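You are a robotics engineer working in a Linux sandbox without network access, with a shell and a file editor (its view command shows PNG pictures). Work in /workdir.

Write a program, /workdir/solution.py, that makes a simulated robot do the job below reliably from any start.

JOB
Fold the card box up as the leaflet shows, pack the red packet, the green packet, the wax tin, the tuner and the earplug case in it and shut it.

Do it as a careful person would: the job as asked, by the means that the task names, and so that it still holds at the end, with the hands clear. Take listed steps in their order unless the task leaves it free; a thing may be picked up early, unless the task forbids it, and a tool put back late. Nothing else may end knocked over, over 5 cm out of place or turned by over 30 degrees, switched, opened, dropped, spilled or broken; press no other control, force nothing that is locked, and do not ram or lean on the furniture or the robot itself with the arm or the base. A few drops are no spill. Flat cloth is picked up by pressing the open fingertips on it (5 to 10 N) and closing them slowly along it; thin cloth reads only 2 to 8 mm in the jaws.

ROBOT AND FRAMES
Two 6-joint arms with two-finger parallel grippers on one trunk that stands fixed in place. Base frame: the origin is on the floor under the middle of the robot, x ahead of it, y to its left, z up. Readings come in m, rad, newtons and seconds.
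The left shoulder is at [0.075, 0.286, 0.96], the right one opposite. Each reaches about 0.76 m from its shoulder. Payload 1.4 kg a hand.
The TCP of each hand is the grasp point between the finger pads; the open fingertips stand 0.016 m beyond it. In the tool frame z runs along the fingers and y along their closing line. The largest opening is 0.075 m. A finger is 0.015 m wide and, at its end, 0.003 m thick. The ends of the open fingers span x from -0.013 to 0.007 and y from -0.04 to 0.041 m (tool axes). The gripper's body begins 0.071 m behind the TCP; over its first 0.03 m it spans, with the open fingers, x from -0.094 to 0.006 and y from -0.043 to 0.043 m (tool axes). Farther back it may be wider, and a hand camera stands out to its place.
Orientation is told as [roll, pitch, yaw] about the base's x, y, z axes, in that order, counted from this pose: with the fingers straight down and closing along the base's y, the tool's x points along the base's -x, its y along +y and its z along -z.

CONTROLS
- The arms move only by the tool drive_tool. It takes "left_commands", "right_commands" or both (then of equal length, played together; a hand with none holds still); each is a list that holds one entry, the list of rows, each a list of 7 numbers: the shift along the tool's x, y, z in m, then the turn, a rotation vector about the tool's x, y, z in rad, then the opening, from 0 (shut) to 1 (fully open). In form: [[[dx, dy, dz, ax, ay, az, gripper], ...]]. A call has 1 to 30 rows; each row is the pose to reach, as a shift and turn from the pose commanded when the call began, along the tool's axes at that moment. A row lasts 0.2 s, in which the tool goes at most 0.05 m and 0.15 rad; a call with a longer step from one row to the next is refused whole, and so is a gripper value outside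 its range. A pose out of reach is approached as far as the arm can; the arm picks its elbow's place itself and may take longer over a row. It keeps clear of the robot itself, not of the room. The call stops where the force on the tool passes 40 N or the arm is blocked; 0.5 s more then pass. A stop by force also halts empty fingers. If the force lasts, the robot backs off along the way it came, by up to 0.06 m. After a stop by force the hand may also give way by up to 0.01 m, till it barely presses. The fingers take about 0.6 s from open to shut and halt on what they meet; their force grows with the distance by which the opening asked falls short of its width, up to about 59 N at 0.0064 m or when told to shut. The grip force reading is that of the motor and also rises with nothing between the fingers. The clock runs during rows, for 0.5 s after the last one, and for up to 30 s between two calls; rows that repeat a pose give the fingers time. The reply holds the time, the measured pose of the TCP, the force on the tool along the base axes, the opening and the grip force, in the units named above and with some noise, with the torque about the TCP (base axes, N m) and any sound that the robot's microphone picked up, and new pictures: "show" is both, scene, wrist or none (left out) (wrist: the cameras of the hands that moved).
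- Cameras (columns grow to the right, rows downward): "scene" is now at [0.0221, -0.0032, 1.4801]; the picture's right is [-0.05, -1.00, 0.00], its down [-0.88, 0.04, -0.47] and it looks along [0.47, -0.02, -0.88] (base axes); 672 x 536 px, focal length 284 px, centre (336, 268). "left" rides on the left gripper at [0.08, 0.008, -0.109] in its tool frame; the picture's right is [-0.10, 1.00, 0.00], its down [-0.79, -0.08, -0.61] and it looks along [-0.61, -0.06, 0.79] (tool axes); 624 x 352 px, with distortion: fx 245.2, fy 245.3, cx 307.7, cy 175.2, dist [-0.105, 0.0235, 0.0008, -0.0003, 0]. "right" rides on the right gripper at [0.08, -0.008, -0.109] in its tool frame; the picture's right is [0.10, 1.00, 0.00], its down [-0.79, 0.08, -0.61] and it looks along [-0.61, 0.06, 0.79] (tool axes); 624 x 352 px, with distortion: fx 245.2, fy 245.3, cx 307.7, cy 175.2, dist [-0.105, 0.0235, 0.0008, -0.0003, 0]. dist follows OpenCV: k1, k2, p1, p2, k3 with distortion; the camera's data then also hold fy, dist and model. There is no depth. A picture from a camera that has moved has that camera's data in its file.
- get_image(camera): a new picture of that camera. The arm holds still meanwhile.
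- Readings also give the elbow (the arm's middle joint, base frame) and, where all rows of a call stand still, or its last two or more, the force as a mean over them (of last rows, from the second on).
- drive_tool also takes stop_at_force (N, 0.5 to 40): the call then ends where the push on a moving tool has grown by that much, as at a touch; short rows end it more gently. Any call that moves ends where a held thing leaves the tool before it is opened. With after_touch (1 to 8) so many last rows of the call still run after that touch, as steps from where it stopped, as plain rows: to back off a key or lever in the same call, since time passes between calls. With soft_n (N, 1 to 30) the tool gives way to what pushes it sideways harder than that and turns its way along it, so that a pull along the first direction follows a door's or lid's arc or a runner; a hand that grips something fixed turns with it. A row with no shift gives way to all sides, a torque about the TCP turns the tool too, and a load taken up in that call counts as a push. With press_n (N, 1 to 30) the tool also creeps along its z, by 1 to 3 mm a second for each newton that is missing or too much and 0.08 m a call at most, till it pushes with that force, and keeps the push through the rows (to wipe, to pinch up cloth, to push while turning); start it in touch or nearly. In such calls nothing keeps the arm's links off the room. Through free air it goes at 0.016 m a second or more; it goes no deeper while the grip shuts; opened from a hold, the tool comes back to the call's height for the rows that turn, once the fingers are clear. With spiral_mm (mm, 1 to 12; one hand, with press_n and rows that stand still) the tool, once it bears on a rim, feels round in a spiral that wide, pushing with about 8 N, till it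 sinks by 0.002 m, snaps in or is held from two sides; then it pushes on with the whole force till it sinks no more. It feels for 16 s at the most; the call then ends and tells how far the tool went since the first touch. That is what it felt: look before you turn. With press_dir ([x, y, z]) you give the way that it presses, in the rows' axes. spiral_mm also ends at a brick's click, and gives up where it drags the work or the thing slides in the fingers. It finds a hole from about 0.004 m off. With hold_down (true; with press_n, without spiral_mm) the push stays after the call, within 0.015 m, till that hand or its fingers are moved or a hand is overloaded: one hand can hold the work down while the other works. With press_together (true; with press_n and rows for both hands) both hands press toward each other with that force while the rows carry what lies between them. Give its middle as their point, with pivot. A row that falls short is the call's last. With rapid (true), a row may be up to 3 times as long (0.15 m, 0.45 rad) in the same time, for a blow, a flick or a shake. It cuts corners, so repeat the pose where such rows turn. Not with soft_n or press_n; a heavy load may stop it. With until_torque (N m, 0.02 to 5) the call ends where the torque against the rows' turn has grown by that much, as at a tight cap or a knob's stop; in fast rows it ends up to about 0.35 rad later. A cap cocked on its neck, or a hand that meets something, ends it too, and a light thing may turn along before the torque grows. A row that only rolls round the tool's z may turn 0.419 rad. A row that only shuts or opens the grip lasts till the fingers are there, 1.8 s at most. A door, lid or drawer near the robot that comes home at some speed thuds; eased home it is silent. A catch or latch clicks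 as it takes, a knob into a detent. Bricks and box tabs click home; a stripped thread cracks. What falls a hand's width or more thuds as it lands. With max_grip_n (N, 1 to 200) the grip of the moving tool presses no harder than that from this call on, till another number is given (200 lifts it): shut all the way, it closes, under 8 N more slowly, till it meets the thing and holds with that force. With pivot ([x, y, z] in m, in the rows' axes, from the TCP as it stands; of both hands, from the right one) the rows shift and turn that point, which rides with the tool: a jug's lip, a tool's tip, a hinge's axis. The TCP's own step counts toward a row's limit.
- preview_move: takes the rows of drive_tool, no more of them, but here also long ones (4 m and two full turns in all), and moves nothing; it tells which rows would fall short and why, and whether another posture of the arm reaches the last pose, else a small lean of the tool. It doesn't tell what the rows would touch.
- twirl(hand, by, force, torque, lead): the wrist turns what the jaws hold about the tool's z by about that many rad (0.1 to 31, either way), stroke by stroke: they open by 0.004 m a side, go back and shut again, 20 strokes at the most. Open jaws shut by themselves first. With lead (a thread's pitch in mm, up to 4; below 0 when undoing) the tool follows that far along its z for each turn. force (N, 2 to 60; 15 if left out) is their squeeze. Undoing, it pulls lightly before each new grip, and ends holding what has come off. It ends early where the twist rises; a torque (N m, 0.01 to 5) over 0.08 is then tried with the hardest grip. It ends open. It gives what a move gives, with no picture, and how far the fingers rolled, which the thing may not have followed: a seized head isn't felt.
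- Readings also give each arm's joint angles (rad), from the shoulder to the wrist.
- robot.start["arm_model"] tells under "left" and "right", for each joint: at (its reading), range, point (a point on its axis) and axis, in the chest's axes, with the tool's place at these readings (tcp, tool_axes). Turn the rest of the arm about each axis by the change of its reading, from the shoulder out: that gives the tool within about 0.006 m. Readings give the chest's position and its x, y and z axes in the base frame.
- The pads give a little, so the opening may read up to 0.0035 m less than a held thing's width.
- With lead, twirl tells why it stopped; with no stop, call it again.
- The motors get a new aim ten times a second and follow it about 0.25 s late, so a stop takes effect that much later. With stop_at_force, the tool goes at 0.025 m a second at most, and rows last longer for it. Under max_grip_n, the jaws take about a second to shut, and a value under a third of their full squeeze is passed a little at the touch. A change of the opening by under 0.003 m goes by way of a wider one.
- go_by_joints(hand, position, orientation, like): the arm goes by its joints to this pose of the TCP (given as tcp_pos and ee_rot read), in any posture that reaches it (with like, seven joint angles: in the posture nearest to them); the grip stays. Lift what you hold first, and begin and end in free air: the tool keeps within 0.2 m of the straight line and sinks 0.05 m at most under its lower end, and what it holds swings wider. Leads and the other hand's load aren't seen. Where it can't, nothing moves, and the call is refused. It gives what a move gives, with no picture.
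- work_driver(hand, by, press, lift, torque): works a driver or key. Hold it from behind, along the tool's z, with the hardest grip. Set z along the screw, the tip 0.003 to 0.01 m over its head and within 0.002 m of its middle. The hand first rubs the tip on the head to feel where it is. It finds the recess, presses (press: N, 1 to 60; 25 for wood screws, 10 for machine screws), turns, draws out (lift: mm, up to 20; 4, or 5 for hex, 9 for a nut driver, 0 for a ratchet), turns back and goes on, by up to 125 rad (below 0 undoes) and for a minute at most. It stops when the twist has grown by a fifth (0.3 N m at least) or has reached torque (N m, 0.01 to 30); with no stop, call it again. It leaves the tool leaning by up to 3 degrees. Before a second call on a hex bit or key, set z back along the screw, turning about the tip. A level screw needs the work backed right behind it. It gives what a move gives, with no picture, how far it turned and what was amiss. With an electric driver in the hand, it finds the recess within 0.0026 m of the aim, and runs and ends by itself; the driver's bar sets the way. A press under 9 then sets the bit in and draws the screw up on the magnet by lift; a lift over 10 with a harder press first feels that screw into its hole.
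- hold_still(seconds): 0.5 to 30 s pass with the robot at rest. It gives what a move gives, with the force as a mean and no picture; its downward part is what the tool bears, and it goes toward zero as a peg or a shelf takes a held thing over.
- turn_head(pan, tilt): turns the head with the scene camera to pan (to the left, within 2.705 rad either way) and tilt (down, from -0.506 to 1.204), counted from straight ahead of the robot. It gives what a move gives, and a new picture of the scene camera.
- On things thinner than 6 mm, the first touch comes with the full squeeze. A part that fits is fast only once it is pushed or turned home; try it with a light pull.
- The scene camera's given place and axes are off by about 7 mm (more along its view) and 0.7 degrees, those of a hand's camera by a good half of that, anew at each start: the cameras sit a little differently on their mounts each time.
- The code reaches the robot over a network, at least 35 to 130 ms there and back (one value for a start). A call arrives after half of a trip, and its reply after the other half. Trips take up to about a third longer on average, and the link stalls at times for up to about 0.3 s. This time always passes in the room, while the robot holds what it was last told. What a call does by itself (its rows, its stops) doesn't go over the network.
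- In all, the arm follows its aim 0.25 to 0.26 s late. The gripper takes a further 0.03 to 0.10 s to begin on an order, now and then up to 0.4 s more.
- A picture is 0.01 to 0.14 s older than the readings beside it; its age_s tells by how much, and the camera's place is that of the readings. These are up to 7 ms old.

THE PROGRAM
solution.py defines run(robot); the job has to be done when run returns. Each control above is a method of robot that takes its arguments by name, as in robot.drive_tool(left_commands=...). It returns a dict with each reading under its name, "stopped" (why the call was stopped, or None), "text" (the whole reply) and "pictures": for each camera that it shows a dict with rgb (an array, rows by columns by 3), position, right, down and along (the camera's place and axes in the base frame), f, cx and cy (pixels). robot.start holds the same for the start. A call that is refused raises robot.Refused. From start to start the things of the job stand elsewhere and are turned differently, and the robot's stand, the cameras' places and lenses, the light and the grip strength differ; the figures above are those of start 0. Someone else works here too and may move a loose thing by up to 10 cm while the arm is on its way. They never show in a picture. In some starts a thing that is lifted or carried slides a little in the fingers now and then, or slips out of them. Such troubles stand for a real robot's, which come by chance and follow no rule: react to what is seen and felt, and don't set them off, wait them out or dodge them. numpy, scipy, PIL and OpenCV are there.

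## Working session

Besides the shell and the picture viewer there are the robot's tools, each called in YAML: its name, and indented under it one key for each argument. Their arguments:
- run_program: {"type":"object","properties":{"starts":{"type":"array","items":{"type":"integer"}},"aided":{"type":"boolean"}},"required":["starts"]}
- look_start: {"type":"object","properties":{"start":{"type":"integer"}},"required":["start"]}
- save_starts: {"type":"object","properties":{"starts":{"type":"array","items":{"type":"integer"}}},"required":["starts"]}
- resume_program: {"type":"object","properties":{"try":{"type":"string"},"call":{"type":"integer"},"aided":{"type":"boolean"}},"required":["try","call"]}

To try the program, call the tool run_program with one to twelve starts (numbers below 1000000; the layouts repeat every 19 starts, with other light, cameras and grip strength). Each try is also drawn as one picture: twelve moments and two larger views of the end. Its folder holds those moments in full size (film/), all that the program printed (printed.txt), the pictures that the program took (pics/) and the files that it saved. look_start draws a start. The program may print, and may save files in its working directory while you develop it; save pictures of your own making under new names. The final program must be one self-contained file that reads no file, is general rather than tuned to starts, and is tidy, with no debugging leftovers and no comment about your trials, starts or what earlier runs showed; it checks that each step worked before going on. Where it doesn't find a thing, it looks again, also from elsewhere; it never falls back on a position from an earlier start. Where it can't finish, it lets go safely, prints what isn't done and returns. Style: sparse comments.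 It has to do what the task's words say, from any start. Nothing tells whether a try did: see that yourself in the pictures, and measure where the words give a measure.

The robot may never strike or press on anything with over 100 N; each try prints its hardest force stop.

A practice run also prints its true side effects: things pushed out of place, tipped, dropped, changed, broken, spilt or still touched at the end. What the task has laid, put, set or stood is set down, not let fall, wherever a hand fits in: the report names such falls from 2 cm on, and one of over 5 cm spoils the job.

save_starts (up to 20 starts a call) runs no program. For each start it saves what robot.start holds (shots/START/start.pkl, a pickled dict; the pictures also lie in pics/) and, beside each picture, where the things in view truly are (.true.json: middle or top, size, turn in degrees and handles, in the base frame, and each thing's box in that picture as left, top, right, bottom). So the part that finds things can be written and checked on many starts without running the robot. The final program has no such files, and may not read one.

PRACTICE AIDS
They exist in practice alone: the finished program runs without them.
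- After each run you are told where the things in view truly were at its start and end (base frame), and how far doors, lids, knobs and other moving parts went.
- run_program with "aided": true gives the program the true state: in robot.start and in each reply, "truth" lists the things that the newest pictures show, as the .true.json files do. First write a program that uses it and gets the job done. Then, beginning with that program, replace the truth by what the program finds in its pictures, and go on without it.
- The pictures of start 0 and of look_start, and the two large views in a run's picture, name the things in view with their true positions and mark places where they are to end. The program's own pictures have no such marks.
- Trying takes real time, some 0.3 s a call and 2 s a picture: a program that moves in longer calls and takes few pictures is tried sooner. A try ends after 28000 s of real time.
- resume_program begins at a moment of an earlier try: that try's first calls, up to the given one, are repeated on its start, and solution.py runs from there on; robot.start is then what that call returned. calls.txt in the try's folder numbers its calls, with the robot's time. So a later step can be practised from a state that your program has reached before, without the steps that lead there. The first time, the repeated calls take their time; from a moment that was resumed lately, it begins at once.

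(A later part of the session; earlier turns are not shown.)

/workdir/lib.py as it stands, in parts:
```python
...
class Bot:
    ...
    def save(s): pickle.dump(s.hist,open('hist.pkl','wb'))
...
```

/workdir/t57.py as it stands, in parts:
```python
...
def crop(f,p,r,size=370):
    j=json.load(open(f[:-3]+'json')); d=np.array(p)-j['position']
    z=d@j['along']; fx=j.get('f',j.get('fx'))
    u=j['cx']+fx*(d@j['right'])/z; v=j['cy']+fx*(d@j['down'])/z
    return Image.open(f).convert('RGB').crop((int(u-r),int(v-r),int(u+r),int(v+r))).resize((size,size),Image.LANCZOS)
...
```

```bash
cd /workdir && cat runs/119_start615/calls.txt | cut -c1-150 | sed -n '235,345p'; cat mont.py; cat dev.py | head -120
```

```text
235 550.9 s drive_tool
236 552.5 s drive_tool
237 554.3 s drive_tool
238 558.4 s drive_tool
239 564.4 s drive_tool
240 564.5 s get_image
241 564.6 s get_image
242 564.6 s get_image
243 569.9 s drive_tool
244 571.7 s drive_tool
245 576.2 s drive_tool
246 577.6 s drive_tool
247 579.8 s drive_tool
248 581.0 s drive_tool
249 582.8 s drive_tool
250 583.8 s drive_tool
251 587.6 s drive_tool
252 589.8 s drive_tool
253 590.8 s drive_tool
254 591.6 s drive_tool
255 593.1 s drive_tool
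256 595.5 s drive_tool
257 597.8 s drive_tool
258 599.0 s drive_tool
259 600.6 s drive_tool
260 601.7 s drive_tool
261 603.3 s drive_tool
262 604.8 s drive_tool
263 606.8 s drive_tool
264 607.8 s drive_tool
265 608.8 s drive_tool
266 610.3 s drive_tool
267 611.2 s drive_tool
268 613.0 s drive_tool
269 613.8 s drive_tool
270 615.3 s drive_tool
271 616.9 s drive_tool
272 621.1 s drive_tool
273 627.1 s drive_tool
274 627.1 s get_image
275 627.2 s get_image
276 627.2 s get_image
277 635.3 s drive_tool
278 638.3 s drive_tool
279 639.6 s drive_tool
280 641.2 s drive_tool
281 647.8 s drive_tool
282 648.5 s drive_tool
283 648.6 s get_image
284 648.7 s get_image
285 648.7 s get_image
286 652.9 s drive_tool
287 654.7 s drive_tool
288 658.9 s drive_tool
289 660.4 s drive_tool
290 662.5 s drive_tool
291 664.0 s drive_tool
292 665.9 s drive_tool
293 666.8 s drive_tool
294 667.5 s drive_tool
295 671.3 s drive_tool
296 673.5 s drive_tool
297 674.5 s drive_tool
298 675.2 s drive_tool
299 677.0 s drive_tool
300 679.4 s drive_tool
301 681.7 s drive_tool
302 682.8 s drive_tool
303 684.0 s drive_tool
304 685.0 s drive_tool
305 686.5 s drive_tool
306 687.5 s drive_tool
307 689.5 s drive_tool
308 690.5 s drive_tool
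309 691.4 s drive_tool
310 692.5 s drive_tool
311 693.4 s drive_tool
312 695.2 s drive_tool
313 696.0 s drive_tool
314 697.7 s drive_tool
315 699.3 s drive_tool
316 703.5 s drive_tool
317 704.3 s go_by_joints
318 710.3 s drive_tool
319 711.0 s go_by_joints
320 711.1 s get_image
321 711.2 s get_image
322 711.2 s get_image
323 716.5 s drive_tool
324 718.2 s drive_tool
325 722.4 s drive_tool
326 723.8 s drive_tool
327 726.0 s drive_tool
328 727.4 s drive_tool
329 728.9 s drive_tool
330 729.9 s drive_tool
331 734.2 s drive_tool
332 736.0 s drive_tool
333 737.0 s drive_tool
334 737.7 s drive_tool
335 739.9 s drive_tool
336 742.3 s drive_tool
337 744.5 s drive_tool
338 745.6 s drive_tool
339 747.0 s drive_tool
340 748.0 s drive_tool
341 749.5 s drive_tool
342 750.5 s drive_tool
343 752.5 s drive_tool
344 753.4 s drive_tool
345 754.4 s drive_tool
import sys,glob
from PIL import Image, ImageDraw
def mont(files,out,cols=2,scale=1.0,rot=True,crop=None):
    ims=[]
    for f in files:
        im=Image.open(f).convert('RGB')
        if crop and 'scene' in f or crop and 'film' in f: im=im.crop(crop)
        if rot and ('left' in f or 'right' in f): im=im.rotate(180)
        im=im.resize((int(im.width*scale),int(im.height*scale)),Image.LANCZOS)
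        ImageDraw.Draw(im).text((3,3),f.split('/')[-1],fill=(255,255,0))
        ims.append(im)
    W=max(i.width for i in ims);H=max(i.height for i in ims)
    m=Image.new('RGB',(W*cols,H*((len(ims)+cols-1)//cols)))
    for i,im in enumerate(ims): m.paste(im,((i%cols)*W,(i//cols)*H))
    m.save(out)
if __name__=='__main__':
    mont(sys.argv[3:],'/workdir/view/m.png',int(sys.argv[1]),float(sys.argv[2]))
"""dev harness: loads src/*.py into one namespace, with logging"""
import glob, pickle, os, time, traceback
os.environ.setdefault('OPENBLAS_NUM_THREADS','1')
import numpy as np
np.set_printoptions(suppress=True,precision=1,linewidth=250)
_log=None; T0=time.time()
def note(*a):
    global _log
    a=[round(float(x),2) if isinstance(x,(float,np.floating)) else x for x in a]
    if os.getcwd()=='/workdir': print(*a); return
    if _log is None: _log=open('log.txt','w')
    print(*a,file=_log,flush=True)
for f in sorted(glob.glob('/workdir/src/p*.py')): exec(compile(open(f).read(),f,'exec'))
SHORT={'left wing':'lw','right wing':'rw','right front ear':'rfe','left front ear':'lfe','right back ear':'rbe','left back ear':'lbe','right side':'rs','left side':'ls'}
MINE={'wall top':'top','inner wall':'inner','front wall':'front','back wall':'back','lid flap':'flap','left lid wing':'left wing','right lid wing':'right wing'}
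class Spy:
    """wraps the robot: counts calls and keeps the truth"""
    gauge=None; zt=(0,0)
    def __init__(s,robot):
        s.robot=robot; s.start=robot.start; s.Refused=robot.Refused; s.n=0; s.hist=[]; s.true={}; s.seen={}; s.shown={}; s.things={}; s.take(robot.start)
    def take(s,r):
        for t in r.get('truth',[]):
            s.things[t['name']]=t
            if t['name']=='card box': s.true.update(x=t['centre'][0],y=t['centre'][1],yaw=t['yaw']); s.zt=(t['centre'][2]*1e3-721.5,t['tilt'])
            elif 'now' in t: n=t['name'][9:]; n=MINE.get(n,n); s.true[n]=t['now']; s.seen[n]=s.n
    def news(s):
        o=[]; d=dict(s.true)
        if 'x' in d: d.update(x=d['x']*1e3,y=d['y']*1e3,z=s.zt[0],tilt=s.zt[1])
        for k,v in d.items():
            if abs(v-s.shown.get(k,0))>(6 if k in 'xy' else 2.1): s.shown[k]=v; o.append(f"{SHORT.get(k,k)}={v:.0f}")
        return ' '.join(o)
    def setgauge(s,box): s.gauge=(vec(s.true['x'],s.true['y'],0),vec(box['x'],box['y'],0),box['yaw']-s.true['yaw'])
    def box(s):
        b=Box(**s.true)
        if s.gauge is None: return b
        a,c,d=s.gauge;p=c+rz(d)@(vec(b['x'],b['y'],0)-a)
        return b.changed(dict(x=p[0],y=p[1],yaw=b['yaw']+d))
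    def __getattr__(s,k):
        def f(**kw):
            s.n+=1; r=getattr(s.robot,k)(**kw); s.take(r); return r
        return f
JOB=[]; MODE=['true']; _tr=None
_drive=Hands.drive
def drive(s,rows,options):
    global _tr
    try: return _drive(s,rows,options)
    finally:
        if MODE[0]!='dry' and JOB and JOB[0].box:
            r=s.reply; b=JOB[0].box; Y=rz(b['yaw']); o=[]; f=lambda v,k: ','.join(f'{x:.{k}f}' for x in v)
            extra=[l[:160] for l in r['text'].split('\n') if l and not l.startswith(('left_','right_','t:','chest','head','left joints','right joints','stops so'))]
            for h in rows:
                p,R=s.pose(h); o.append(f"{h[0]}({f((p+R[:,2]*FINGERTIP-b.at(0,0,0))@Y*1e3,0)}) e({f((p-s.aim(h)[0])@Y*1e3,0)}) F({f(r[h+'_wrist_force']@Y,0)}) g{s.gap(h)*1e3:.1f}/{s.squeeze(h):.0f}")
            _tr=_tr or [open('trace.txt','w'),{}]; old=s.robot.shown; s.robot.shown=_tr[1]
            print(s.robot.n,where()[-1],*o,s.robot.news(),*extra,file=_tr[0],flush=True); s.robot.shown=old
Hands.drive=drive
def trace(e): return [f'{f.name}:{f.lineno}' for f in traceback.extract_tb(e.__traceback__) if f.filename[-12:-10]!='p2' and '/src/' in f.filename][-3:]
def where(): return [f'{f.name}:{f.lineno}' for f in traceback.extract_stack() if any(k in f.filename for k in('p4_','p6','p7','p8','exp'))]
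def mark(J,what):
    if MODE[0]=='dry': return
    R=J.robot
    if R.gauge is None and 'x' in R.true: R.setgauge(J.box)
    pickle.dump(({k:v for k,v in J.hands.__dict__.items() if k not in('robot','reply')},{k:v for k,v in J.__dict__.items() if k not in('robot','hands')},(R.true,R.gauge,R.things)),open(f'state{R.n}.pkl','wb'))
    note(f'@{R.n}',what.replace('folding the ',''))
def begin(robot,run=None,n=0):
    if run: robot.start={**robot.start,'pictures':pickle.load(open('/workdir/shots/0/start.pkl','rb'))['pictures']}
    J=Job(robot); JOB[:]=[J]
    if run:
        h,j,(true,robot.gauge,things)=pickle.load(open(glob.glob(f'/workdir/runs/{run}')[0]+f'/state{n}.pkl','rb'))
        J.hands.__dict__.update(h); J.__dict__.update(j); robot.true={**true,**robot.true}; robot.things={**things,**robot.things}; robot.n=n; robot.news()
        if MODE[0]=='dry': robot.robot.at={h:(*J.hands.sent[h],J.hands.opening[h]) for h in J.hands.sent}; J.hands.reply=robot.robot.reply()
    return J
_look=Bench.look; _watch=Bench.watch
def watch(s):
    views=_watch(s)
    if MODE[0]!='dry':
        R=s.robot
        pickle.dump(dict(views=[dict(png=cv2.imencode('.png',s.hands.shots[k]['rgb'])[1],meta={a:b for a,b in s.hands.shots[k].items() if a!='rgb'},eye=v.eye,axes=v.axes,hidden=np.packbits(v.hidden>0)) for k,v in zip(('scene','right','left'),views)],
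            prior=LOOK[0],changes=LOOK[1],true=R.box().state if R.true else None,fresh=[k for k,n in R.seen.items() if n>R.n-4],things=R.things,gauge=R.gauge),open(f'look{R.n:03d}.pkl','wb'))
    LOOK[2:]=[views]; return views
Bench.watch=watch; LOOK=[None,None]
_picture=Hands.picture
def picture(s,name):
    v=Hands.last=_picture(s,name); Hands.shots[name]=s.reply['pictures'][name]; return v
Hands.picture=picture; Hands.shots={}
def look(s,changes=None,**k):
    R=s.robot; LOOK[:]=[s.box.state,changes]; old=s.box
    if MODE[0]=='dry':
        s.watch(); s.expect(changes or {}); s.hands.headroom['left']=s.box.height+.045
        if s.box['front']>50: s.hands.clicks=2
        return
    if MODE[0]=='eye': _look(s,changes,**k)
    else:
        views=s.watch(); R.true.update({k:v for k,v in (changes or {}).items() if R.seen.get(k,0)<R.n-6})
        s.box=refine(views[:1],R.box(),{'x':.01,'y':.01,'yaw':3},(4,3,2))
    if R.true:
        t=R.box(); d={k:(s.box[k]-t[k])*(1e3 if k in 'xy' else 1) for k in t.state if k in PLACE or R.seen.get(k,0)>R.n-4}
        note('  >',R.news(),*[f'!{SHORT.get(k,k)}{v:+.0f}' for k,v in d.items() if abs(v)>(2.5 if k in PLACE else 5)],*[f'?{SHORT.get(k,k)}{s.box[k]:.0f}' for k in changes or {} if k not in d])
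    else: note('  >',*[f"{SHORT.get(k,k)}={v*(1e3 if k in 'xy' else 1):.0f}" for k,v in s.box.state.items() if abs(v-old[k])>(.008 if k in 'xy' else 4)])
Bench.look=look
_lid=Bench.look_at_lid
def look_at_lid(s):
    LOOK[:]=[s.box.state,{'lid':92}]
    if MODE[0]=='dry':
        s.watch(); s.further['dry']+=1; s.expect(dict(zip(('back','lid','flap'),[(86,81,52),(52,52,61),(86,85,91),(50,28,63),(88,92,87)][s.further['dry']-1]))); s.hands.headroom['left']=s.box.height+.045; return
    _lid(s); note('  >',s.robot.news(),'| seen',*[round(s.box[k]) for k in('back','lid','flap')],(s.box.place-s.robot.box().place)*[1e3,1e3,1] if s.robot.true else '')
Bench.look_at_lid=look_at_lid
_seek=Job.seek
def seek(s,camera,things,reach):
    if MODE[0]=='dry': return things if camera!='scene' else [Thing(t.name,s.box.at(*GOODS[t.name][1],0) if t.name in DONE else (.45+.05*i,-.3+.07*(i%2)),85,1.5) for i,t in enumerate(things)]
    found=_seek(s,camera,things,reach); R=s.robot; v=Hands.last; k=camera
    pickle.dump(dict(views=[dict(png=cv2.imencode('.png',s.hands.shots[k]['rgb'])[1],meta={a:b for a,b in s.hands.shots[k].items() if a!='rgb'},eye=v.eye,axes=v.axes,hidden=np.packbits(v.hidden>0))],camera=k,asked=things,found=found,reach=reach,grey=s.grey[k],box=s.box.state,things=R.things),open(f'seek{R.n:03d}.pkl','wb'))
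    return found
Job.seek=seek; DONE=set(); _pack=Job.pack
def pack(s,name):
    DONE.add(name); _pack(s,name); R=s.robot; t=s.goods[name]
    if MODE[0]!='dry':
        note('  seen',t and ((t.place-s.box.at(0,0,0))@rz(s.box['yaw']))[:2]*1e3,t and t.score,*(['true',((vec(*R.things[name]['centre'])-vec(R.true['x'],R.true['y'],.732))@rz(R.true['yaw']))*1e3,R.things[name].get('yaw',0)-R.true['yaw']] if name in R.things else []))
Job.pack=pack
class Fake:
    class Refused(Exception): pass
```

```bash
cd /workdir && cat src/p2_motion.py; cat stub.py exp.py exp_517.py; ls runs/119_start615/pics | grep scene.png | tr '\n' ' '
```

```text
# place, heading and lean of a parked hand
WATCH = {'left': ((0.29, 0.43, 0.9), -58, 28), 'right': ((0.27, -0.16, 0.92), 70, 34)}
ASIDE = {'left': ((0.25, 0.52, 0.95), 45, 0), 'right': ((0.3, -0.47, 0.93), -20, 0)}


class Hands:
    """Moves the hands to real poses; a pose is (TCP, tool axes, opening in m)."""

    def __init__(self, robot):
        self.robot = robot
        self.reply = robot.start
        self.arms = {h: Arm(h) for h in ('left', 'right')}
        self.sent = {h: self.reading(h) for h in self.arms}
        self.opening = {h: min(OPENING, self.gap(h)) for h in self.arms}
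        self.lost, self.clicks, self.head = set(), 0, None
        self.headroom = dict.fromkeys(self.arms, 0.0)
        for h, arm in self.arms.items():
            view, (p, R) = View(robot.start['pictures'][h]), self.reading(h)
            arm.mount = R.T @ (view.eye - p), R.T @ view.axes

    def reading(self, h):
        return vec(*self.reply[h + '_tcp_pos']), Rotation.from_euler('xyz', self.reply[h + '_ee_rot']).as_matrix() @ DOWN

    def pose(self, h):
        return self.arms[h].real(*self.reading(h))

    def aim(self, h):
        return (*self.arms[h].real(*self.sent[h]), self.opening[h])

    def gap(self, h):
        return self.reply[h + '_finger_gap']

    def squeeze(self, h):
        return self.reply[h + '_gripper_force']

    def rows(self, paths, speed, turn):
        rows = {h: [] for h in paths}
        last = {h: self.aim(h) for h in paths}
        for i in range(max(map(len, paths.values()))):
            goal = {h: path[min(i, len(path) - 1)] for h, path in paths.items()}
            spin = {h: rotvec(last[h][1].T @ goal[h][1]) for h in paths}
            time = max(max(np.linalg.norm(goal[h][0] - last[h][0]) / speed, np.linalg.norm(spin[h]) / turn) for h in paths)
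            count = max(1, int(np.ceil(time / 0.2)))
            for h in paths:
                (p, R, gap), (q, _, to) = last[h], goal[h]
                rows[h] += [(p + (q - p) * t, R @ rotv(spin[h] * t), gap + (to - gap) * t)
                            for t in np.arange(1, count + 1) / count]
            last = goal
        return rows

    def move(self, paths, speed=0.2, turn=0.65, wait=0, anyhow=False, carrying=False, **options):
        """Drive the hands through their lists of poses."""
        rows = {h: part + part[-1:] * wait for h, part in self.rows(paths, speed, turn).items()}
        for h in rows:
            if not anyhow and min(self.arms[h].margin(p, R) for p, R, _ in rows[h]) < min(-0.01, self.arms[h].margin(*self.aim(h)[:2]) - 0.02):
                note('unreachable', *[(i, len(rows[h]), p * 1e3, np.degrees(self.arms[h].joints(p, R)[0])) for i, (p, R, _) in enumerate(rows[h]) if self.arms[h].margin(p, R) < -0.01][:1])
                raise Trouble(f'the {h} hand cannot reach')
        for i in range(0, len(rows[h]), 30):
            stopped = self.drive({h: [(*self.arms[h].read(p, R), gap) for p, R, gap in part[i:i + 30]]
                                  for h, part in rows.items()}, options)
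            if stopped and 'left the tool' in stopped and not carrying:
                row = re.search(r'in row (\d+)', self.reply['text'])
                done = min(i + (int(row[1]) if row else 30), len(rows[h]) - 1)
                return self.move({h: part[done:] for h, part in rows.items()}, 0.2, 0.65, **options)
            if stopped:
                raise Trouble(stopped)

    def drive(self, rows, options):
        commands = {}
        for h, part in rows.items():
            p0, R0 = self.sent[h]
            commands[h + '_commands'] = [[np.r_[R0.T @ (p - p0), rotvec(R0.T @ R), np.clip(gap / OPENING, 0, 1)].tolist()
                                          for p, R, gap in part]]
        try:
            self.reply = self.robot.drive_tool(**commands, **options)
        except self.robot.Refused as refusal:
            raise Trouble(f'a move was refused: {refusal}')
        for h, part in rows.items():
            self.sent[h], self.opening[h] = part[-1][:2], part[-1][2]
        self.listen()
        stopped = 'a move fell short' if 'out of reach' in self.reply['text'] else self.reply['stopped']
        if stopped:
            self.sent = {h: self.reading(h) for h in self.arms}
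            self.lost = set(self.arms)
        return stopped

    def listen(self):
        self.clicks += ''.join(re.findall(r'heard.*', self.reply['text'])).count('click')

    def hold(self, seconds):
        self.reply = {**self.reply, **self.robot.hold_still(seconds=seconds)}
        self.listen()

    def go(self, h, *poses, **options):
        return self.move({h: poses}, **options)

    def travel(self, h, pose, over=0.08, **options):
        """Go to a pose through free air, turning as the joints allow and keeping the TCP over a height."""
        arm, ends, over = self.arms[h], [], max(over, self.headroom[h])
        for p, R, gap in (self.aim(h), pose):
            rise = max(0, TABLE + over - p[2])
            while rise > 0 and arm.margin(p + rise * UP, R) < 0.02:
                rise -= 0.01
            ends.append((p + max(0, rise) * UP, R, gap))
        a, b = (arm.joints(*arm.read(p, R))[0] for p, R, _ in ends)
        path = []
        for t in np.linspace(0, 1, int(np.abs(b - a).max() / 0.25) + 2)[1:-1]:
            p, R = arm.real(*arm.chain(a + (b - a) * t)[:2])
            dip = max(0, min(end[0][2] for end in ends) - p[2])
            path.append((p + dip * UP if arm.margin(p + dip * UP, R) > 0 else p, R, pose[2]))
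        self.go(h, ends[0], *path, ends[1], pose, **options)

    def settle(self, h, pose, within=0.001, **options):
        """Go to a pose and take out what friction leaves, unless the hand rests on something; returns the pose commanded."""
        p, R, gap = pose
        self.go(h, pose, speed=0.1, **options)
        for _ in range(4):
            at, axes = self.pose(h)
            if np.linalg.norm(pose[0] - at) < within or at[2] > p[2] + 0.008:
                break
            p, R = p + 0.7 * (pose[0] - at), rotv(0.7 * rotvec(pose[1] @ axes.T)) @ R
            self.go(h, (p, R, gap), **options)
        return p, R, gap

    def park(self, h, aside=False):
        """Put a hand where its camera watches the work, or right out of the way."""
        p, heading, lean = (ASIDE if aside else WATCH)[h]
        pose = vec(*p), rz(heading) @ ry(-lean) @ DOWN, OPENING
        if np.linalg.norm(self.aim(h)[0] - p) > 0.0005:
            self.travel(h, pose, 0.14)
        if h in self.lost:
            # After a stop only a move by joints makes the commanded pose known again.
            p, R = self.sent[h] = self.arms[h].read(*pose[:2])
            try:
                self.reply = {**self.reply, **self.robot.go_by_joints(
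                    hand=h, position=p.tolist(), orientation=Rotation.from_matrix(R @ DOWN).as_euler('xyz').tolist())}
                self.lost.discard(h)
            except self.robot.Refused:
                self.sent[h] = self.reading(h)

    def withdraw(self):
        """Let go and get both hands clear, from wherever they are."""
        low = sorted((h for h in self.arms if np.linalg.norm(self.pose(h)[0] - WATCH[h][0]) > 0.03), reverse=True)
        for h in low:
            pose = *self.pose(h), np.clip(self.gap(h) + 0.01, 0.023, OPENING)
            for path in ([pose] * 4, [backed(pose, 0.04)], [raised(backed(pose, 0.04), 0.05)]):
                with contextlib.suppress(Trouble):
                    self.go(h, *path, speed=0.08, anyhow=True)
        for h in ('right', 'left') * 2:
            with contextlib.suppress(Trouble):
                self.park(h)

    def camera(self, h, p, R):
        """Where a hand's camera really is at a read pose."""
        arm = self.arms[h]
        return arm.camera(*arm.real(p, R), arm.error)

    def picture(self, name):
        self.reply = {**self.reply, **self.robot.get_image(camera=name)}
        view = View(self.reply['pictures'][name])
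        if name in self.arms:
            view.eye, view.axes = self.camera(name, *self.reading(name))
            view.hidden = view.hidden + self.arms[name].hidden
        elif self.head:
            view.eye, view.axes = self.head
        for h in self.arms.keys() - {name}:
            view.hide(self.arms[h].spheres(*self.pose(h), self.gap(h)))
        return view
import sys, time
sys.path.insert(0,'/workdir')
import dev, exp
def run(robot):
    spy=dev.Spy(robot)
    try: exp.main(spy)
    except Exception as e: dev.note('ERR',dev.trace(e),repr(e))
    dev.note('END',spy.n,'calls',round(time.time()-dev.T0),'s wall',round(time.process_time()),'s cpu')
from dev import *
MODE[0]='eye'
class Stop(Exception): pass
def main(robot):
    global FROM
    if isinstance(FROM,list):
        def off(c):
            return abs(float(open(f'/workdir/runs/{c[0]}/calls.txt').readlines()[c[1]-1].split()[1])-robot.start['t'])
        FROM=min(FROM,key=off)
    J=begin(robot,*FROM)
    if not FROM: J.prepare()
    else:
        at=[l.split(' ',1)[1].strip() for l in open(f'/workdir/runs/{FROM[0]}/log.txt') if l.startswith(f'@{FROM[1]} ')]; old=Bench.achieve
        if FROM[0]<'102' and at==['flap']: at=['right back ear']
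        def achieve(s,what,*a):
            if at and what.replace('folding the ','')!=at[0]: return
            at.clear(); old(s,what,*a[:3],5)
        Bench.achieve=achieve
    if STOP:
        def stop(*a): raise Stop()
        setattr(Job,STOP,stop)
    J.fold_up(); J.fill(); J.close()
FROM=()
STOP=None
from dev import *
MODE[0]='eye'
def goods(J):
    R=J.robot
    for n in GOODS: note('   true',n,((vec(*R.things[n]['centre'])-vec(R.true['x'],R.true['y'],.732))@rz(R.true['yaw']))*1e3,R.things[n].get('yaw',0)-R.true['yaw'],R.things[n]['tilt'])
def restart(robot):
    J=begin(robot,'111_start517',546); H=J.hands
    H.sent={h:H.reading(h) for h in H.arms}; H.lost=set(H.arms); H.opening['right']=0
    for c in ('scene','right','left'): H.picture(c)
    note(robot.true); note(H.reply['right_wrist_force'],H.gap('right')*1e3); goods(J)
    b=robot.box(); p,R=H.pose('right'); note('tip',(p+R[:,2]*FINGERTIP-b.at(0,0,0))@rz(b['yaw'])*1e3,R[:,2]*100)
    g=H.gap('right')+.007
    H.go('right',(p,R,g),wait=4); H.go('right',raised((p,R,g),.06),speed=.08)
    J.expect(dict(zip(PLACE,b.place))); J.look({}); J.taken=set(GOODS)
    for n in GOODS: J.record(n,Thing(n,slot(J.box,n).place,J.box['yaw']+90))
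    J.find_goods(); goods(J); return J
def main(robot):
    J=restart(robot); H=J.hands
    note('packed',J.packed,[(t.name[:3],round(float(t.score),2)) for t in J.goods.values()])
    old=GOODS['tuner']; GOODS['tuner']=(old[0],(53,-40)); J.pack('tuner'); GOODS['tuner']=old
    J.packed=set(GOODS); J.find_goods(); goods(J); note('packed',J.packed)
    J.fill=lambda: None
    for k in range(5): J.work_lid()
    del J.fill
    J.close(); goods(J)
000_scene.png 004_scene.png 006_scene.png 037_scene.png 069_scene.png 090_scene.png 103_scene.png 112_scene.png 129_scene.png 142_scene.png 152_scene.png 162_scene.png 172_scene.png 180_scene.png 197_scene.png 211_scene.png 230_scene.png 238_scene.png 274_scene.png 310_scene.png 319_scene.png 357_scene.png 392_scene.png 400_scene.png 435_scene.png 473_scene.png 481_scene.png 519_scene.png 527_scene.png 565_scene.png 603_scene.png 611_scene.png 646_scene.png 654_scene.png 691_scene.png 
```

```bash
cd /workdir && ls runs/119_start615/pics | grep png | sed -n 25,70p | tr '\n' ' '; python - <<'E'
from PIL import Image, ImageDraw
import glob
d='runs/119_start615/pics/'
ns=[180,197,211,230,238,274,310,319,357,392]
W=Image.new('RGB',(1500,5*250))
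for i,n in enumerate(ns):
    s=Image.open(d+f'{n:03d}_scene.png').crop((200,190,380,340)).resize((300,250),Image.LANCZOS)
    r=Image.open(d+f'{n+1:03d}_right.png').rotate(180).crop((215,150,395,250)).resize((450,250),Image.LANCZOS)
    x=(i%2)*750;y=(i//2)*250
    W.paste(s,(x,y));W.paste(r,(x+300,y));ImageDraw.Draw(W).text((x+3,y+3),str(n),fill=(255,255,0))
W.save('view/m.png')
E
```

```text
058_right.png 061_right.png 063_right.png 066_right.png 069_scene.png 090_scene.png 091_right.png 092_left.png 103_scene.png 104_right.png 105_left.png 112_scene.png 113_right.png 114_left.png 129_scene.png 130_right.png 131_left.png 142_scene.png 143_right.png 144_left.png 152_scene.png 153_right.png 154_left.png 162_scene.png 163_right.png 164_left.png 172_scene.png 173_right.png 174_left.png 180_scene.png 181_right.png 182_left.png 197_scene.png 198_right.png 199_left.png 211_scene.png 212_right.png 213_left.png 230_scene.png 231_right.png 232_left.png 238_scene.png 239_right.png 240_left.png 274_scene.png 275_right.png 
```

View /workdir/view/m.png

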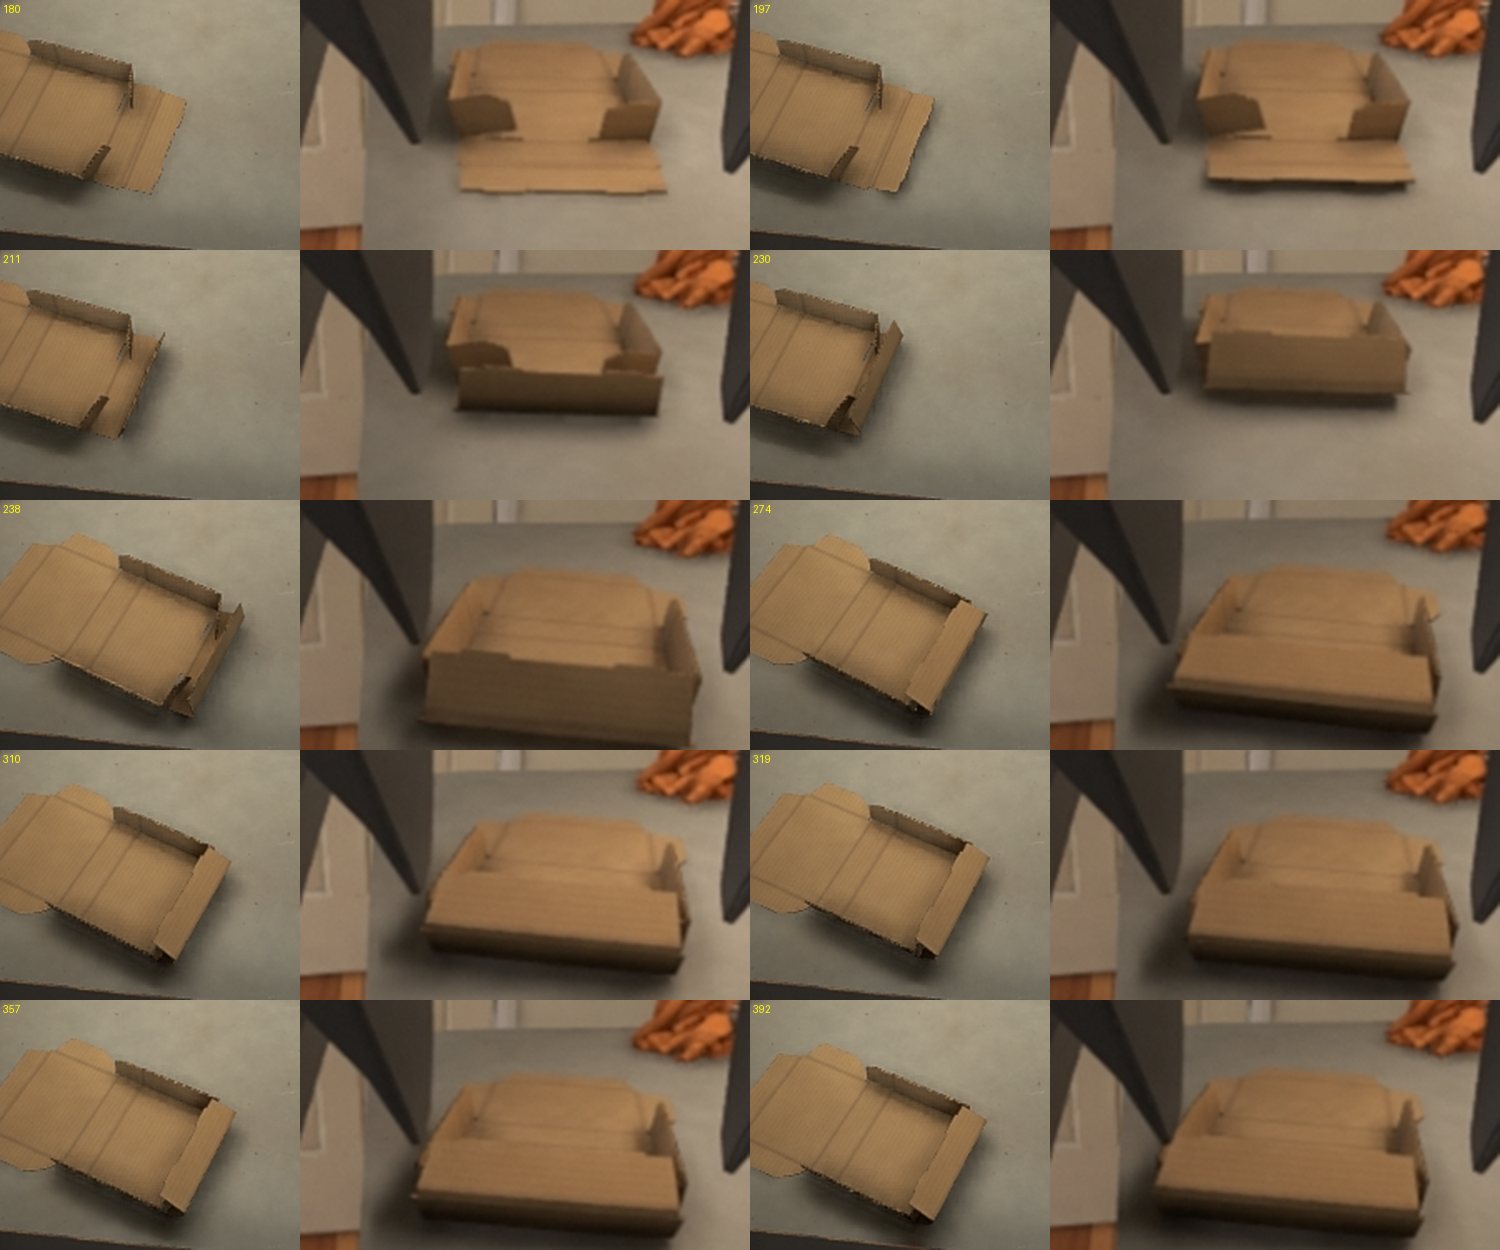

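```bash
cd /workdir; sed -n '178,234p' runs/119_start615/calls.txt | tr '\n' ';'; sed -n 120,200p dev.py; cat build.py | head -60; cat src/p8_main.py | sed -n '1,20p;100,140p'; sed -n 160,176p src/p1_arm.py
```

```text
178 456.2 s drive_tool;179 459.8 s drive_tool;180 459.9 s get_image;181 459.9 s get_image;182 460.0 s get_image;183 464.2 s drive_tool;184 465.1 s drive_tool;185 465.9 s drive_tool;186 466.7 s drive_tool;187 467.4 s drive_tool;188 468.2 s drive_tool;189 470.9 s drive_tool;190 477.1 s drive_tool;191 478.0 s drive_tool;192 479.7 s drive_tool;193 480.9 s drive_tool;194 482.1 s drive_tool;195 483.4 s drive_tool;196 485.5 s drive_tool;197 489.5 s drive_tool;198 489.5 s get_image;199 489.6 s get_image;200 489.7 s get_image;201 493.5 s drive_tool;202 496.4 s drive_tool;203 499.0 s drive_tool;204 500.8 s drive_tool;205 504.6 s drive_tool;206 504.6 s get_image;207 504.7 s get_image;208 504.7 s get_image;209 508.8 s drive_tool;210 510.5 s drive_tool;211 514.7 s drive_tool;212 516.1 s drive_tool;213 519.0 s drive_tool;214 520.4 s drive_tool;215 521.8 s drive_tool;216 522.8 s drive_tool;217 526.8 s drive_tool;218 528.5 s drive_tool;219 529.5 s drive_tool;220 530.2 s drive_tool;221 531.8 s drive_tool;222 534.5 s drive_tool;223 536.6 s drive_tool;224 537.9 s drive_tool;225 539.0 s drive_tool;226 540.0 s drive_tool;227 541.6 s drive_tool;228 542.5 s drive_tool;229 544.5 s drive_tool;230 545.5 s drive_tool;231 546.4 s drive_tool;232 547.4 s drive_tool;233 548.4 s drive_tool;234 550.1 s drive_tool;    class Refused(Exception): pass
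    def __init__(s):
        s.at={h:(vec(.3,y,.9),DOWN,.075) for h,y in(('left',.4),('right',-.4))}; s.start=s.reply(); s.rows=0; s.arms={h:Arm(h) for h in s.at}
        s.start['pictures']=pickle.load(open('/workdir/shots/0/start.pkl','rb'))['pictures']; s.held=.002
    def reply(s):
        r={'text':'','stopped':None}
        for h,(p,R,g) in s.at.items(): r.update({h+'_tcp_pos':p-getattr(s,'lag',0)*(h=='right'),h+'_ee_rot':Rotation.from_matrix(R@DOWN).as_euler('xyz'),h+'_finger_gap':.05 if abs(g-.02)<1e-6 else g if g>1e-6 else s.held,h+'_gripper_force':0,h+'_wrist_force':np.zeros(3)})
        return r
    def drive_tool(s,**k):
        rows={h:k.get(h+'_commands',[[]])[0] for h in s.at}; at0=dict(s.at); m=(1,); near=(1,)
        for i in range(max(map(len,rows.values()))):
            s.rows+=1
            for h,(p,R,g) in at0.items():
                if rows[h]:
                    r=rows[h][i]; s.at[h]=(p+R@r[:3],R@rotv(r[3:6]),r[6]*.075)
                    if s.at[h][0][2]>.728: m=min(m,(round(s.arms[h].room(*s.arms[h].real(*s.at[h][:2]),s.at[h][2]),3),h,i))
            a,b=(s.arms[h].spheres(*s.arms[h].real(*s.at[h][:2]),s.at[h][2]) for h in s.at); d=(np.linalg.norm(a[:,None,:3]-b[None,:,:3],axis=2)-a[:,None,3]-b[None,:,3]); near=min(near,(round(d.min(),3),*map(int,np.unravel_index(d.argmin(),d.shape)),i))
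        if 'swing(rest + 2' in ''.join(traceback.format_stack()[:-1]): s.lag=rz(JOB[0].box['yaw'])@vec(0,.03,.04)
        else: s.lag=0
        if m[0]<.002: print('ROOM',*m,where()[-2:])
        if near[0]<.02: print('NEAR',*near,where()[-2:])
        return s.reply()
    def hold_still(s,**k): return s.reply()
    def go_by_joints(s,**k): return s.reply()
import glob,re,sys,ast
out=[]
for f in sorted(glob.glob('/workdir/src/p*.py')):
    out+=[l for l in open(f) if not re.match(r'\s*(note|mark)\(',l) and '#DEV' not in l]
s=''.join(out); ast.parse(s)
assert not re.search(r'\b(note|mark|trace)\(|PLAN\b|robot\.(true|news)',s)
open(sys.argv[1] if sys.argv[1:] else '/workdir/solution.py','w').write(s); print(len(out),'lines',max(map(len,out)))


def plainly_seen(things):
    return [thing for thing in things if thing and thing.score > 1.15]


class Job(Folder):
    """The whole job: folding, packing and shutting."""

    def __init__(self, robot):
        super().__init__(robot)
        self.goods, self.grey, self.taken, self.packed = {}, {}, set(), set()
        self.spare = 0.0

    def prepare(self):
        self.find_flat()
        self.learn_arm('left')
        self.lay_blank()
        self.learn_arm('right')

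        self.find_goods()

    def recover(self):
        super().recover()
        if self.goods and not self.working:
            self.find_goods()

    def fill(self):
        self.find_goods()
        for name in [*GOODS] * 3:
            self.achieve(f'packing the {name}', [], lambda: name in self.packed, lambda: self.pack(name))

    def work_lid(self):
        """Shut the lid, or open one that has stuck and see that nothing lies in its way."""
        if self.box.closure < 150:
            return self.shut()
        if self.box['flap'] < 72:
            self.free_lid()
        else:
            self.spare = 0.003
            self.unwedge_lid()
        if self.box.closure < 150:
            self.fill()

    def close(self):
        self.achieve('shutting the lid', ['back', 'lid', 'flap'], lambda: self.box.closure > 174, self.work_lid, 8)


def run(robot):
    job = Job(robot)
    stages = {'laying out the blank': job.prepare, 'folding the box up': job.fold_up, 'packing': job.fill, 'shutting': job.close}
    try:
        for name, stage in list(stages.items()):
            stage()
            del stages[name]
        print('The box is folded, packed and shut.')
    except Exception as reason:
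        job.hands.withdraw()
        print(f"Gave up at: {reason}. Not done: {', '.join(stages)}.")
        return min(self.joints(p - self.error[6:9], R)[1] + 0.02, self.joints(*self.read(p, R))[1])

    def as_far_as(self, poses, retreat=0.0):
        """The part of a path that is in reach, and leaves the hand a way back along its fingers."""
        return list(itertools.takewhile(lambda pose: min(self.margin(*backed(pose, by)[:2]) for by in (0, retreat)) > 0, poses))

    def pushing(self, pose, force, at, torque=np.zeros(3)):
        """The pose to command so that the soft arm stays at this one while it pushes with a force at a point."""
        q = self.joints(*pose[:2])[0]
        (p, R, _), give = self.chain(q), np.zeros(6)
        for j, step in enumerate(np.eye(6) * 1e-5):
            moved, turned, _ = self.chain(q + step)
            spin = rotvec(turned @ R.T)
            give[j] = (force @ (moved - p + cross(spin, at - p)) + torque @ spin) / 1e-5 / STIFFNESS[j]
        return (*self.chain(q + give)[:2], pose[2])

    def spheres(self, p, R, gap):
```

```bash
cd /workdir && for f in runs/{083,084,085,086,087,088,089,09?,10?}_start*/log.txt; do o=$(awk '/bending the top/{p=1} /locking the front/{p=0} p' $f | grep -v '^@' | tr '\n' ';' | cut -c1-170); [ -n "$o" ] && echo "${f:5:12} $o"; done | tail -62
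```

```text
083_start20/   > x=393 y=307 yaw=-13 ls=83; lift 32.5 30;  > top=3 ?top-6; lift 55.0 39;  > inner=16 ?top14; curled 98.9 34.9;  > top=57 inner=20 ?top67;
083_start24/   > x=405 y=307 yaw=-12 ls=78; lift 55.0 44;  > top=6 inner=15 ?top15; curled 97.4 33.4;  > top=56 inner=19 ?top66;
083_start25/   > x=413 y=305 yaw=-12 ls=78 !lfe+13; lift 55.0 43;  > top=4 inner=17 !lfe+14 ?top16; curled 97.8 37.7;  > top=57 inner=21 !lfe+13 ?top68;
083_start27/   > x=403 y=306 yaw=-11 rs=79; lift 55.0 39;  > inner=20 ?top14; curled 11.6 128.6;  > top=4 inner=76 ?top64;
083_start31/   > x=387 y=305 yaw=-11 rs=73; lift 55.0 45;  > top=12 inner=7 ?top14; curled 115.4 19.0;  > top=68 inner=10 ?top67;
083_start32/   > x=396 y=302 yaw=-12 rs=73 !lfe+5; lift 55.0 44;  > top=6 inner=15 !lfe+5 ?top15; curled 100.5 33.2;  > top=58 inner=19 !lfe+5 ?top67;
083_start34/   > x=383 y=299 yaw=-12 rs=78; lift 55.0 44;  > inner=14 top=7 ?top14; curled 102.0 32.0;  > inner=18 top=59 ?top67;
083_start36/   > x=378 y=297 yaw=-12 rs=79; lift 55.0 43;  > inner=15 top=5 ?top14; curled 17.8 26.9;  > inner=17 top=9 ?top14; curled 101.5 33.8;  > yaw=-9 top=59 ?top67;
084_start20/   > x=387 y=308 yaw=-12 rs=73 !lfe+5; lift 43.75 44;  > top=4 inner=5 !lfe+6 ?top0; lift 43.75 44;  > y=321 inner=9 !lfe+6 ?top12; curled 105.5 23.8;  > top=58 !lfe+6 ?to
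084_start24/   > x=399 y=310 yaw=-11 !lfe+9; lift 43.75 46;  > y=317 top=5 inner=3 !lfe+10 ?top6; lift 32.5 47;  > y=324 !lfe+10 ?top7; lift 32.5 45;  > y=333 !lfe+10 ?top7;  > y=311 
084_start27/   > x=402 y=306 yaw=-11 rs=79; lift 43.75 45;  > top=6 ?top0; lift 32.5 45;  > y=318 ?top4; lift 21.25 46;  > inner=2 ?top0; lift 21.25 46;  >  ?top4; lift 21.25 46;  > y
084_start36/   > x=378 y=302 yaw=-12; lift 43.75 46;  > y=310 top=8 ?top4; lift 32.5 45;  >  ?top-1; lift 32.5 46;  > y=320 ?top5; lift 32.5 47;  > y=327 ?top4;  > y=303 ls=77; lift 3
085_start36/   > x=378 y=301 yaw=-13; lift 55.0 48;  > y=308 inner=17 rfe=12 rs=68 ?top12; curled 10.2 34.9;  >  ?top6; curled 10.2 35.1;  > yaw=-10 ?top7; curled 10.0 35.6;  > inner=
086_start36/   > x=376 y=302 yaw=-12; lift 43.75 31;  > top=4 ?top-5; lift 55.0 21;  >  ?top-2; lift 43.75 38;  > y=317 ?top-2; lift 55.0 42;  > x=383 y=335 inner=5 top=6 ?top5;  > y=
088_start38/   > x=396 y=311 yaw=-11 rs=73 !lfe+9; lift 55.0 45;  > top=12 !lfe+9 ?top11; curled 15.4 -0.4;  > x=389 yaw=-6 top=15 !lfe+9 ?top8;unreachable (18, 20, array([403.7,  94.
088_start40/   > x=354 y=316 yaw=-11 ls=78 !lfe+9; lift 55.0 23;  > top=6 inner=4 !lfe+9 ?top5; lift 55.0 44;  > top=12 inner=9 !lfe+9 ?top15; curled 108.8 22.5;  > top=60 !lfe+9 ?top
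088_start41/   > x=384 y=305 yaw=-12 rs=79; lift 55.0 22;  > top=8 ?top-1; lift 55.0 45;  > inner=5 top=14 ?top14; curled 114.1 15.7;  > top=62 ?top63;
088_start42/   > x=386 y=299 yaw=-11; lift 55.0 46;  > top=13 ?top13; curled 120.9 10.4;  > top=67 ?top64;
088_start47/   > x=393 y=304 yaw=-11 rs=79 !lfe+12; lift 43.75 23;  > top=4 !lfe+12 ?top-1; lift 55.0 39;  > inner=15 !lfe+13 ?top14; curled 98.5 33.2;  > top=54 ?top63;
088_start48/   > x=393 y=302 yaw=-12 rs=79; lift 32.5 34;  > top=3 ?top-4; lift 55.0 44;  > inner=11 ?top12; curled 103.4 27.5;  > top=57 ?top64;
088_start49/   > x=382 y=306 yaw=-11; lift 55.0 45;  > top=8 inner=6 ?top12; curled 110.2 18.8;  > top=60 ?top63;
088_start52/   > x=399 y=300 yaw=-12 rs=79; lift 32.5 36;  > top=3 ?top-5; lift 43.75 28;  >  ?top-6; lift 55.0 44;  > y=308 inner=11 ?top13; curled 106.5 27.9;  > top=55 ?top57;
088_start54/   > x=370 y=311 yaw=-12 ls=78; lift 32.5 28;  > top=4 ?top-2; lift 32.5 29;  >  ?top-1; lift 55.0 39;  > inner=13 ?top13; curled 102.1 29.5;  > top=57 ?top64;
088_start56/   > x=391 y=311 yaw=-12 ls=83; lift 32.5 21;  >  ?top-6; lift 32.5 33;  >  ?top-6; lift 32.5 22;  >  ?top-6; lift 55.0 28;  > inner=12 ?top12; curled 101.8 30.2;  > top=5
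089_start27/  curled 24.0 21.9;  > top=18 inner=17 ?top23; curled 24.3 22.1;  >  ?top25; curled 24.5 22.1;  >  ?top26; curled 24.8 22.2;  >  ?top26; curled 25.0 22.2;  >  ?top24; curl
090_start38/  curled 39.1 0.7;  > top=38 !lfe+9 ?top30; curled 40.0 0.7;  > top=32 !lfe+9 ?top23; curled 41.0 0.8;  >  !lfe+9 ?top25; curled 41.8 0.8;  > y=309 top=38 !lfe+9 ?top29; c
092_start27/    r 28.36 24.74 1 top=4 inner=29;   r 27.32 28.51 1 inner=31;   r 26.53 30.68 1.49 ;   r 26.22 31.23 2.08 ;   r 25.68 33.47 2.77 ;   r 25.73 34.67 3.36 top=7;   r 25.53 
093_start27/    r 33 26 1.5 top=4 inner=27;   r 32 30 1.5 inner=30;   r 31 33 2.1 top=6;   r 32 36 2.7 ;   r 31 37 3.3 inner=32;   r 31 40 4.1 inner=35;   r 31 42 4.7 top=10;   r 31 4
094_start38/   > x=397 y=310 yaw=-11 rs=73 !lfe+9; lift 48.0 45;  > top=9 inner=5 !lfe+9 ?top10;   r 34 22 1.5 top=16 inner=11;   r 33 27 1.5 top=18;   r 32 31 2.0 inner=14;   r 32 37
095_start38/   > x=398 y=310 yaw=-11 rs=74 !lfe+9; lift 48.0 45;  > top=9 inner=4 !lfe+9 ?top10; curled 117.4 14.9 8;  > top=65 !lfe+9 ?top65;
096_start38/  curled 116.0 9.6 4.5;  > top=68 inner=2 !lfe+9 ?top64;
097_start59/ TROUBLE a move fell short ['curl_front:267', 'bring:216', 'slide_box:194'];  > ;unreachable (4, 5, array([446.6, 306.6, 794.1]), array([  6.3,  49.6,  79.3,  68.1,  91.7,
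097_start62/   > x=397 y=299 yaw=-11 rs=80; lift 48.0 45;  > top=9 inner=5 ?top10; curled 117.2 15.5 8;  > top=63 ?top63;
097_start63/   > x=406 y=296 yaw=-12 rs=78; lift 48.0 45;  > top=7 inner=6 ?top9; curled 115.4 17.1 8;  > top=63 ?top64;
097_start64/   > x=394 y=300 yaw=-12; lift 48.0 45;  > top=8 inner=5 ?top8; curled 117.8 15.8 8;  > top=65 ?top64;
097_start65/   > x=402 y=305 yaw=-12 rs=79; lift 48.0 45;  > top=8 inner=5 ?top10; curled 118.0 16.1 8;  > top=64 ?top66;
097_start69/   > x=390 y=299 yaw=-13; lift 48.0 45;  > top=8 inner=3 ?top9; curled 121.4 12.8 8;  > top=66 ?top64;
097_start70/   > x=395 y=299 yaw=-12; lift 48.0 45;  > top=8 inner=5 ?top9; curled 116.6 16.6 8;  > top=64 ?top64;
097_start72/   > x=385 y=302 yaw=-11 rs=78; lift 48.0 45;  > inner=7 top=6 ?top9; curled 114.5 19.3 8;  > top=62 ?top64;
097_start74/   > x=376 y=301 yaw=-12; lift 48.0 45;  > inner=5 top=8 ?top9; curled 117.0 16.1 8;  > top=64 ?top65;
097_start77/   > x=386 y=304 yaw=-11 rs=79; lift 48.0 45;  > top=9 inner=5 ?top10; curled 114.4 16.2 8;  > top=63 ?top64;
099_start200   > x=393 y=300 yaw=-12 rs=78; lift 48.0 45;  > top=10 ?top8; curled 118.1 8.7 8;  > top=64 ?top57;
099_start21/   > x=347 y=314 yaw=-12; lift 48.0 46;  > top=10 ?top10; curled 120.4 12.2 8;  > inner=4 top=67 ?top65;
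099_start211   > x=349 y=311 yaw=-11; lift 48.0 45;  > top=8 inner=5 ?top10; curled 118.3 15.7 8;  > top=66 ?top65;
099_start40/   > x=348 y=316 yaw=-11; lift 48.0 46;  > top=9 inner=4 ?top10; curled 117.6 14.2 8;  > top=66 ?top65;
101_start204   > x=399 y=299 yaw=-13 rs=80; lift 48.0 45;  > top=6 inner=8 ?top10; curled 109.1 21.0 8;  > top=59 ?top63;
101_start209   > x=395 y=299 yaw=-12 rs=80; lift 48.0 45;  > top=8 inner=4 ?top8; curled 116.5 15.0 8;  > top=64 ?top63;
101_start21/   > x=353 y=311 yaw=-11 rs=80; lift 48.0 45;  > inner=5 top=8 ?top10; curled 114.2 16.4 8;  > top=64 ?top65;
101_start210   > x=388 y=303 yaw=-11 rs=80; lift 48.0 45;  > top=8 inner=5 ?top10;TROUBLE stopped in row 6 (right hand): the force on the tool passed its limit  ['achieve:32', 'curl_f
101_start211   > x=351 y=309 yaw=-11 rs=80; lift 48.0 45;  > top=9 inner=5 ?top10; curled 120.8 15.0 8;  > top=71 inner=8 ?top68;
101_start212   > x=383 y=305 yaw=-11 rs=80; lift 48.0 45;  > top=8 inner=5 ?top9; curled 116.3 17.3 8;  > top=66 ?top65;
101_start213   > x=388 y=297 yaw=-13 rs=80; lift 48.0 45;  > inner=5 top=8 ?top11; curled 115.9 16.6 8;  > top=64 ?top65;
101_start215   > x=405 y=295 yaw=-12 rs=80; lift 48.0 45;  > top=8 inner=5 ?top9; curled 116.2 16.3 8;  > top=65 ?top65;
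101_start217   > x=401 y=302 yaw=-12 rs=80; lift 48.0 44;  > top=4 inner=11 ?top10; curled 108.9 26.2 8;  > top=59 ?top65;
104_start401   > x=350 y=310 yaw=-11 rs=80 !x-3; lift 48.0 45;  > inner=5 top=8 ?top10; curled 113.0 17.2 8;  > top=63 ?top63;
104_start405   > x=414 y=306 yaw=-12 ls=79; lift 48.0 45;  > top=4 inner=12 ?top10; curled 101.2 27.9 8;  > top=56 ?top63;
104_start406   > x=392 y=301 yaw=-11 rs=80; lift 48.0 44;  > top=3 inner=11 ?top9; curled 105.5 27.3 8;  > top=56 ?top58;
104_start411   > x=387 y=297 yaw=-12 rs=80; lift 48.0 46;  > top=8 inner=5 ?top10; curled 114.5 16.4 8;  > top=65 ?top66;
104_start413   > x=400 y=302 yaw=-11 rs=80; lift 48.0 45;  > top=6 inner=6 ?top9; curled 114.2 18.2 8;  > top=64 ?top65;
104_start415   > x=367 y=305 yaw=-11 rs=80; lift 48.0 45;  > inner=6 top=8 !x-3 ?top10; curled 113.7 16.6 8;  > top=62 ?top63;awk: fatal: cannot open file `runs/087_start*/log.txt' for reading: No such file or directory
```

```bash
cd /workdir && sed -n '140,182p' runs/119_start615/calls.txt | tr '\n' ';'; cp exp.py exp_whole.py; cat > solution.py <<'E'
def run(robot):
    for c in ('scene','right','left'):
        r=robot.get_image(camera=c)
        print(c,[(t['name'][9:],round(t['now'])) for t in r['truth'] if 'now' in t and ('wall' in t['name'])])
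E
```

```text
140 372.5 s hold_still;141 376.5 s drive_tool;142 380.1 s drive_tool;143 380.1 s get_image;144 380.2 s get_image;145 380.3 s get_image;146 384.0 s drive_tool;147 386.9 s drive_tool;148 388.7 s drive_tool;149 390.5 s drive_tool;150 393.7 s drive_tool;151 393.7 s get_image;152 393.8 s get_image;153 393.9 s get_image;154 398.5 s drive_tool;155 399.3 s drive_tool;156 400.0 s drive_tool;157 400.8 s drive_tool;158 403.1 s drive_tool;159 409.3 s drive_tool;160 410.2 s drive_tool;161 411.2 s drive_tool;162 412.7 s drive_tool;163 414.4 s drive_tool;164 415.6 s drive_tool;165 417.7 s drive_tool;166 420.7 s drive_tool;167 420.7 s get_image;168 420.8 s get_image;169 420.9 s get_image;170 426.1 s drive_tool;171 427.9 s drive_tool;172 431.9 s drive_tool;173 433.5 s drive_tool;174 438.6 s drive_tool;175 449.2 s hold_still;176 450.7 s drive_tool;177 452.0 s drive_tool;178 456.2 s drive_tool;179 459.8 s drive_tool;180 459.9 s get_image;181 459.9 s get_image;182 460.0 s get_image;
```

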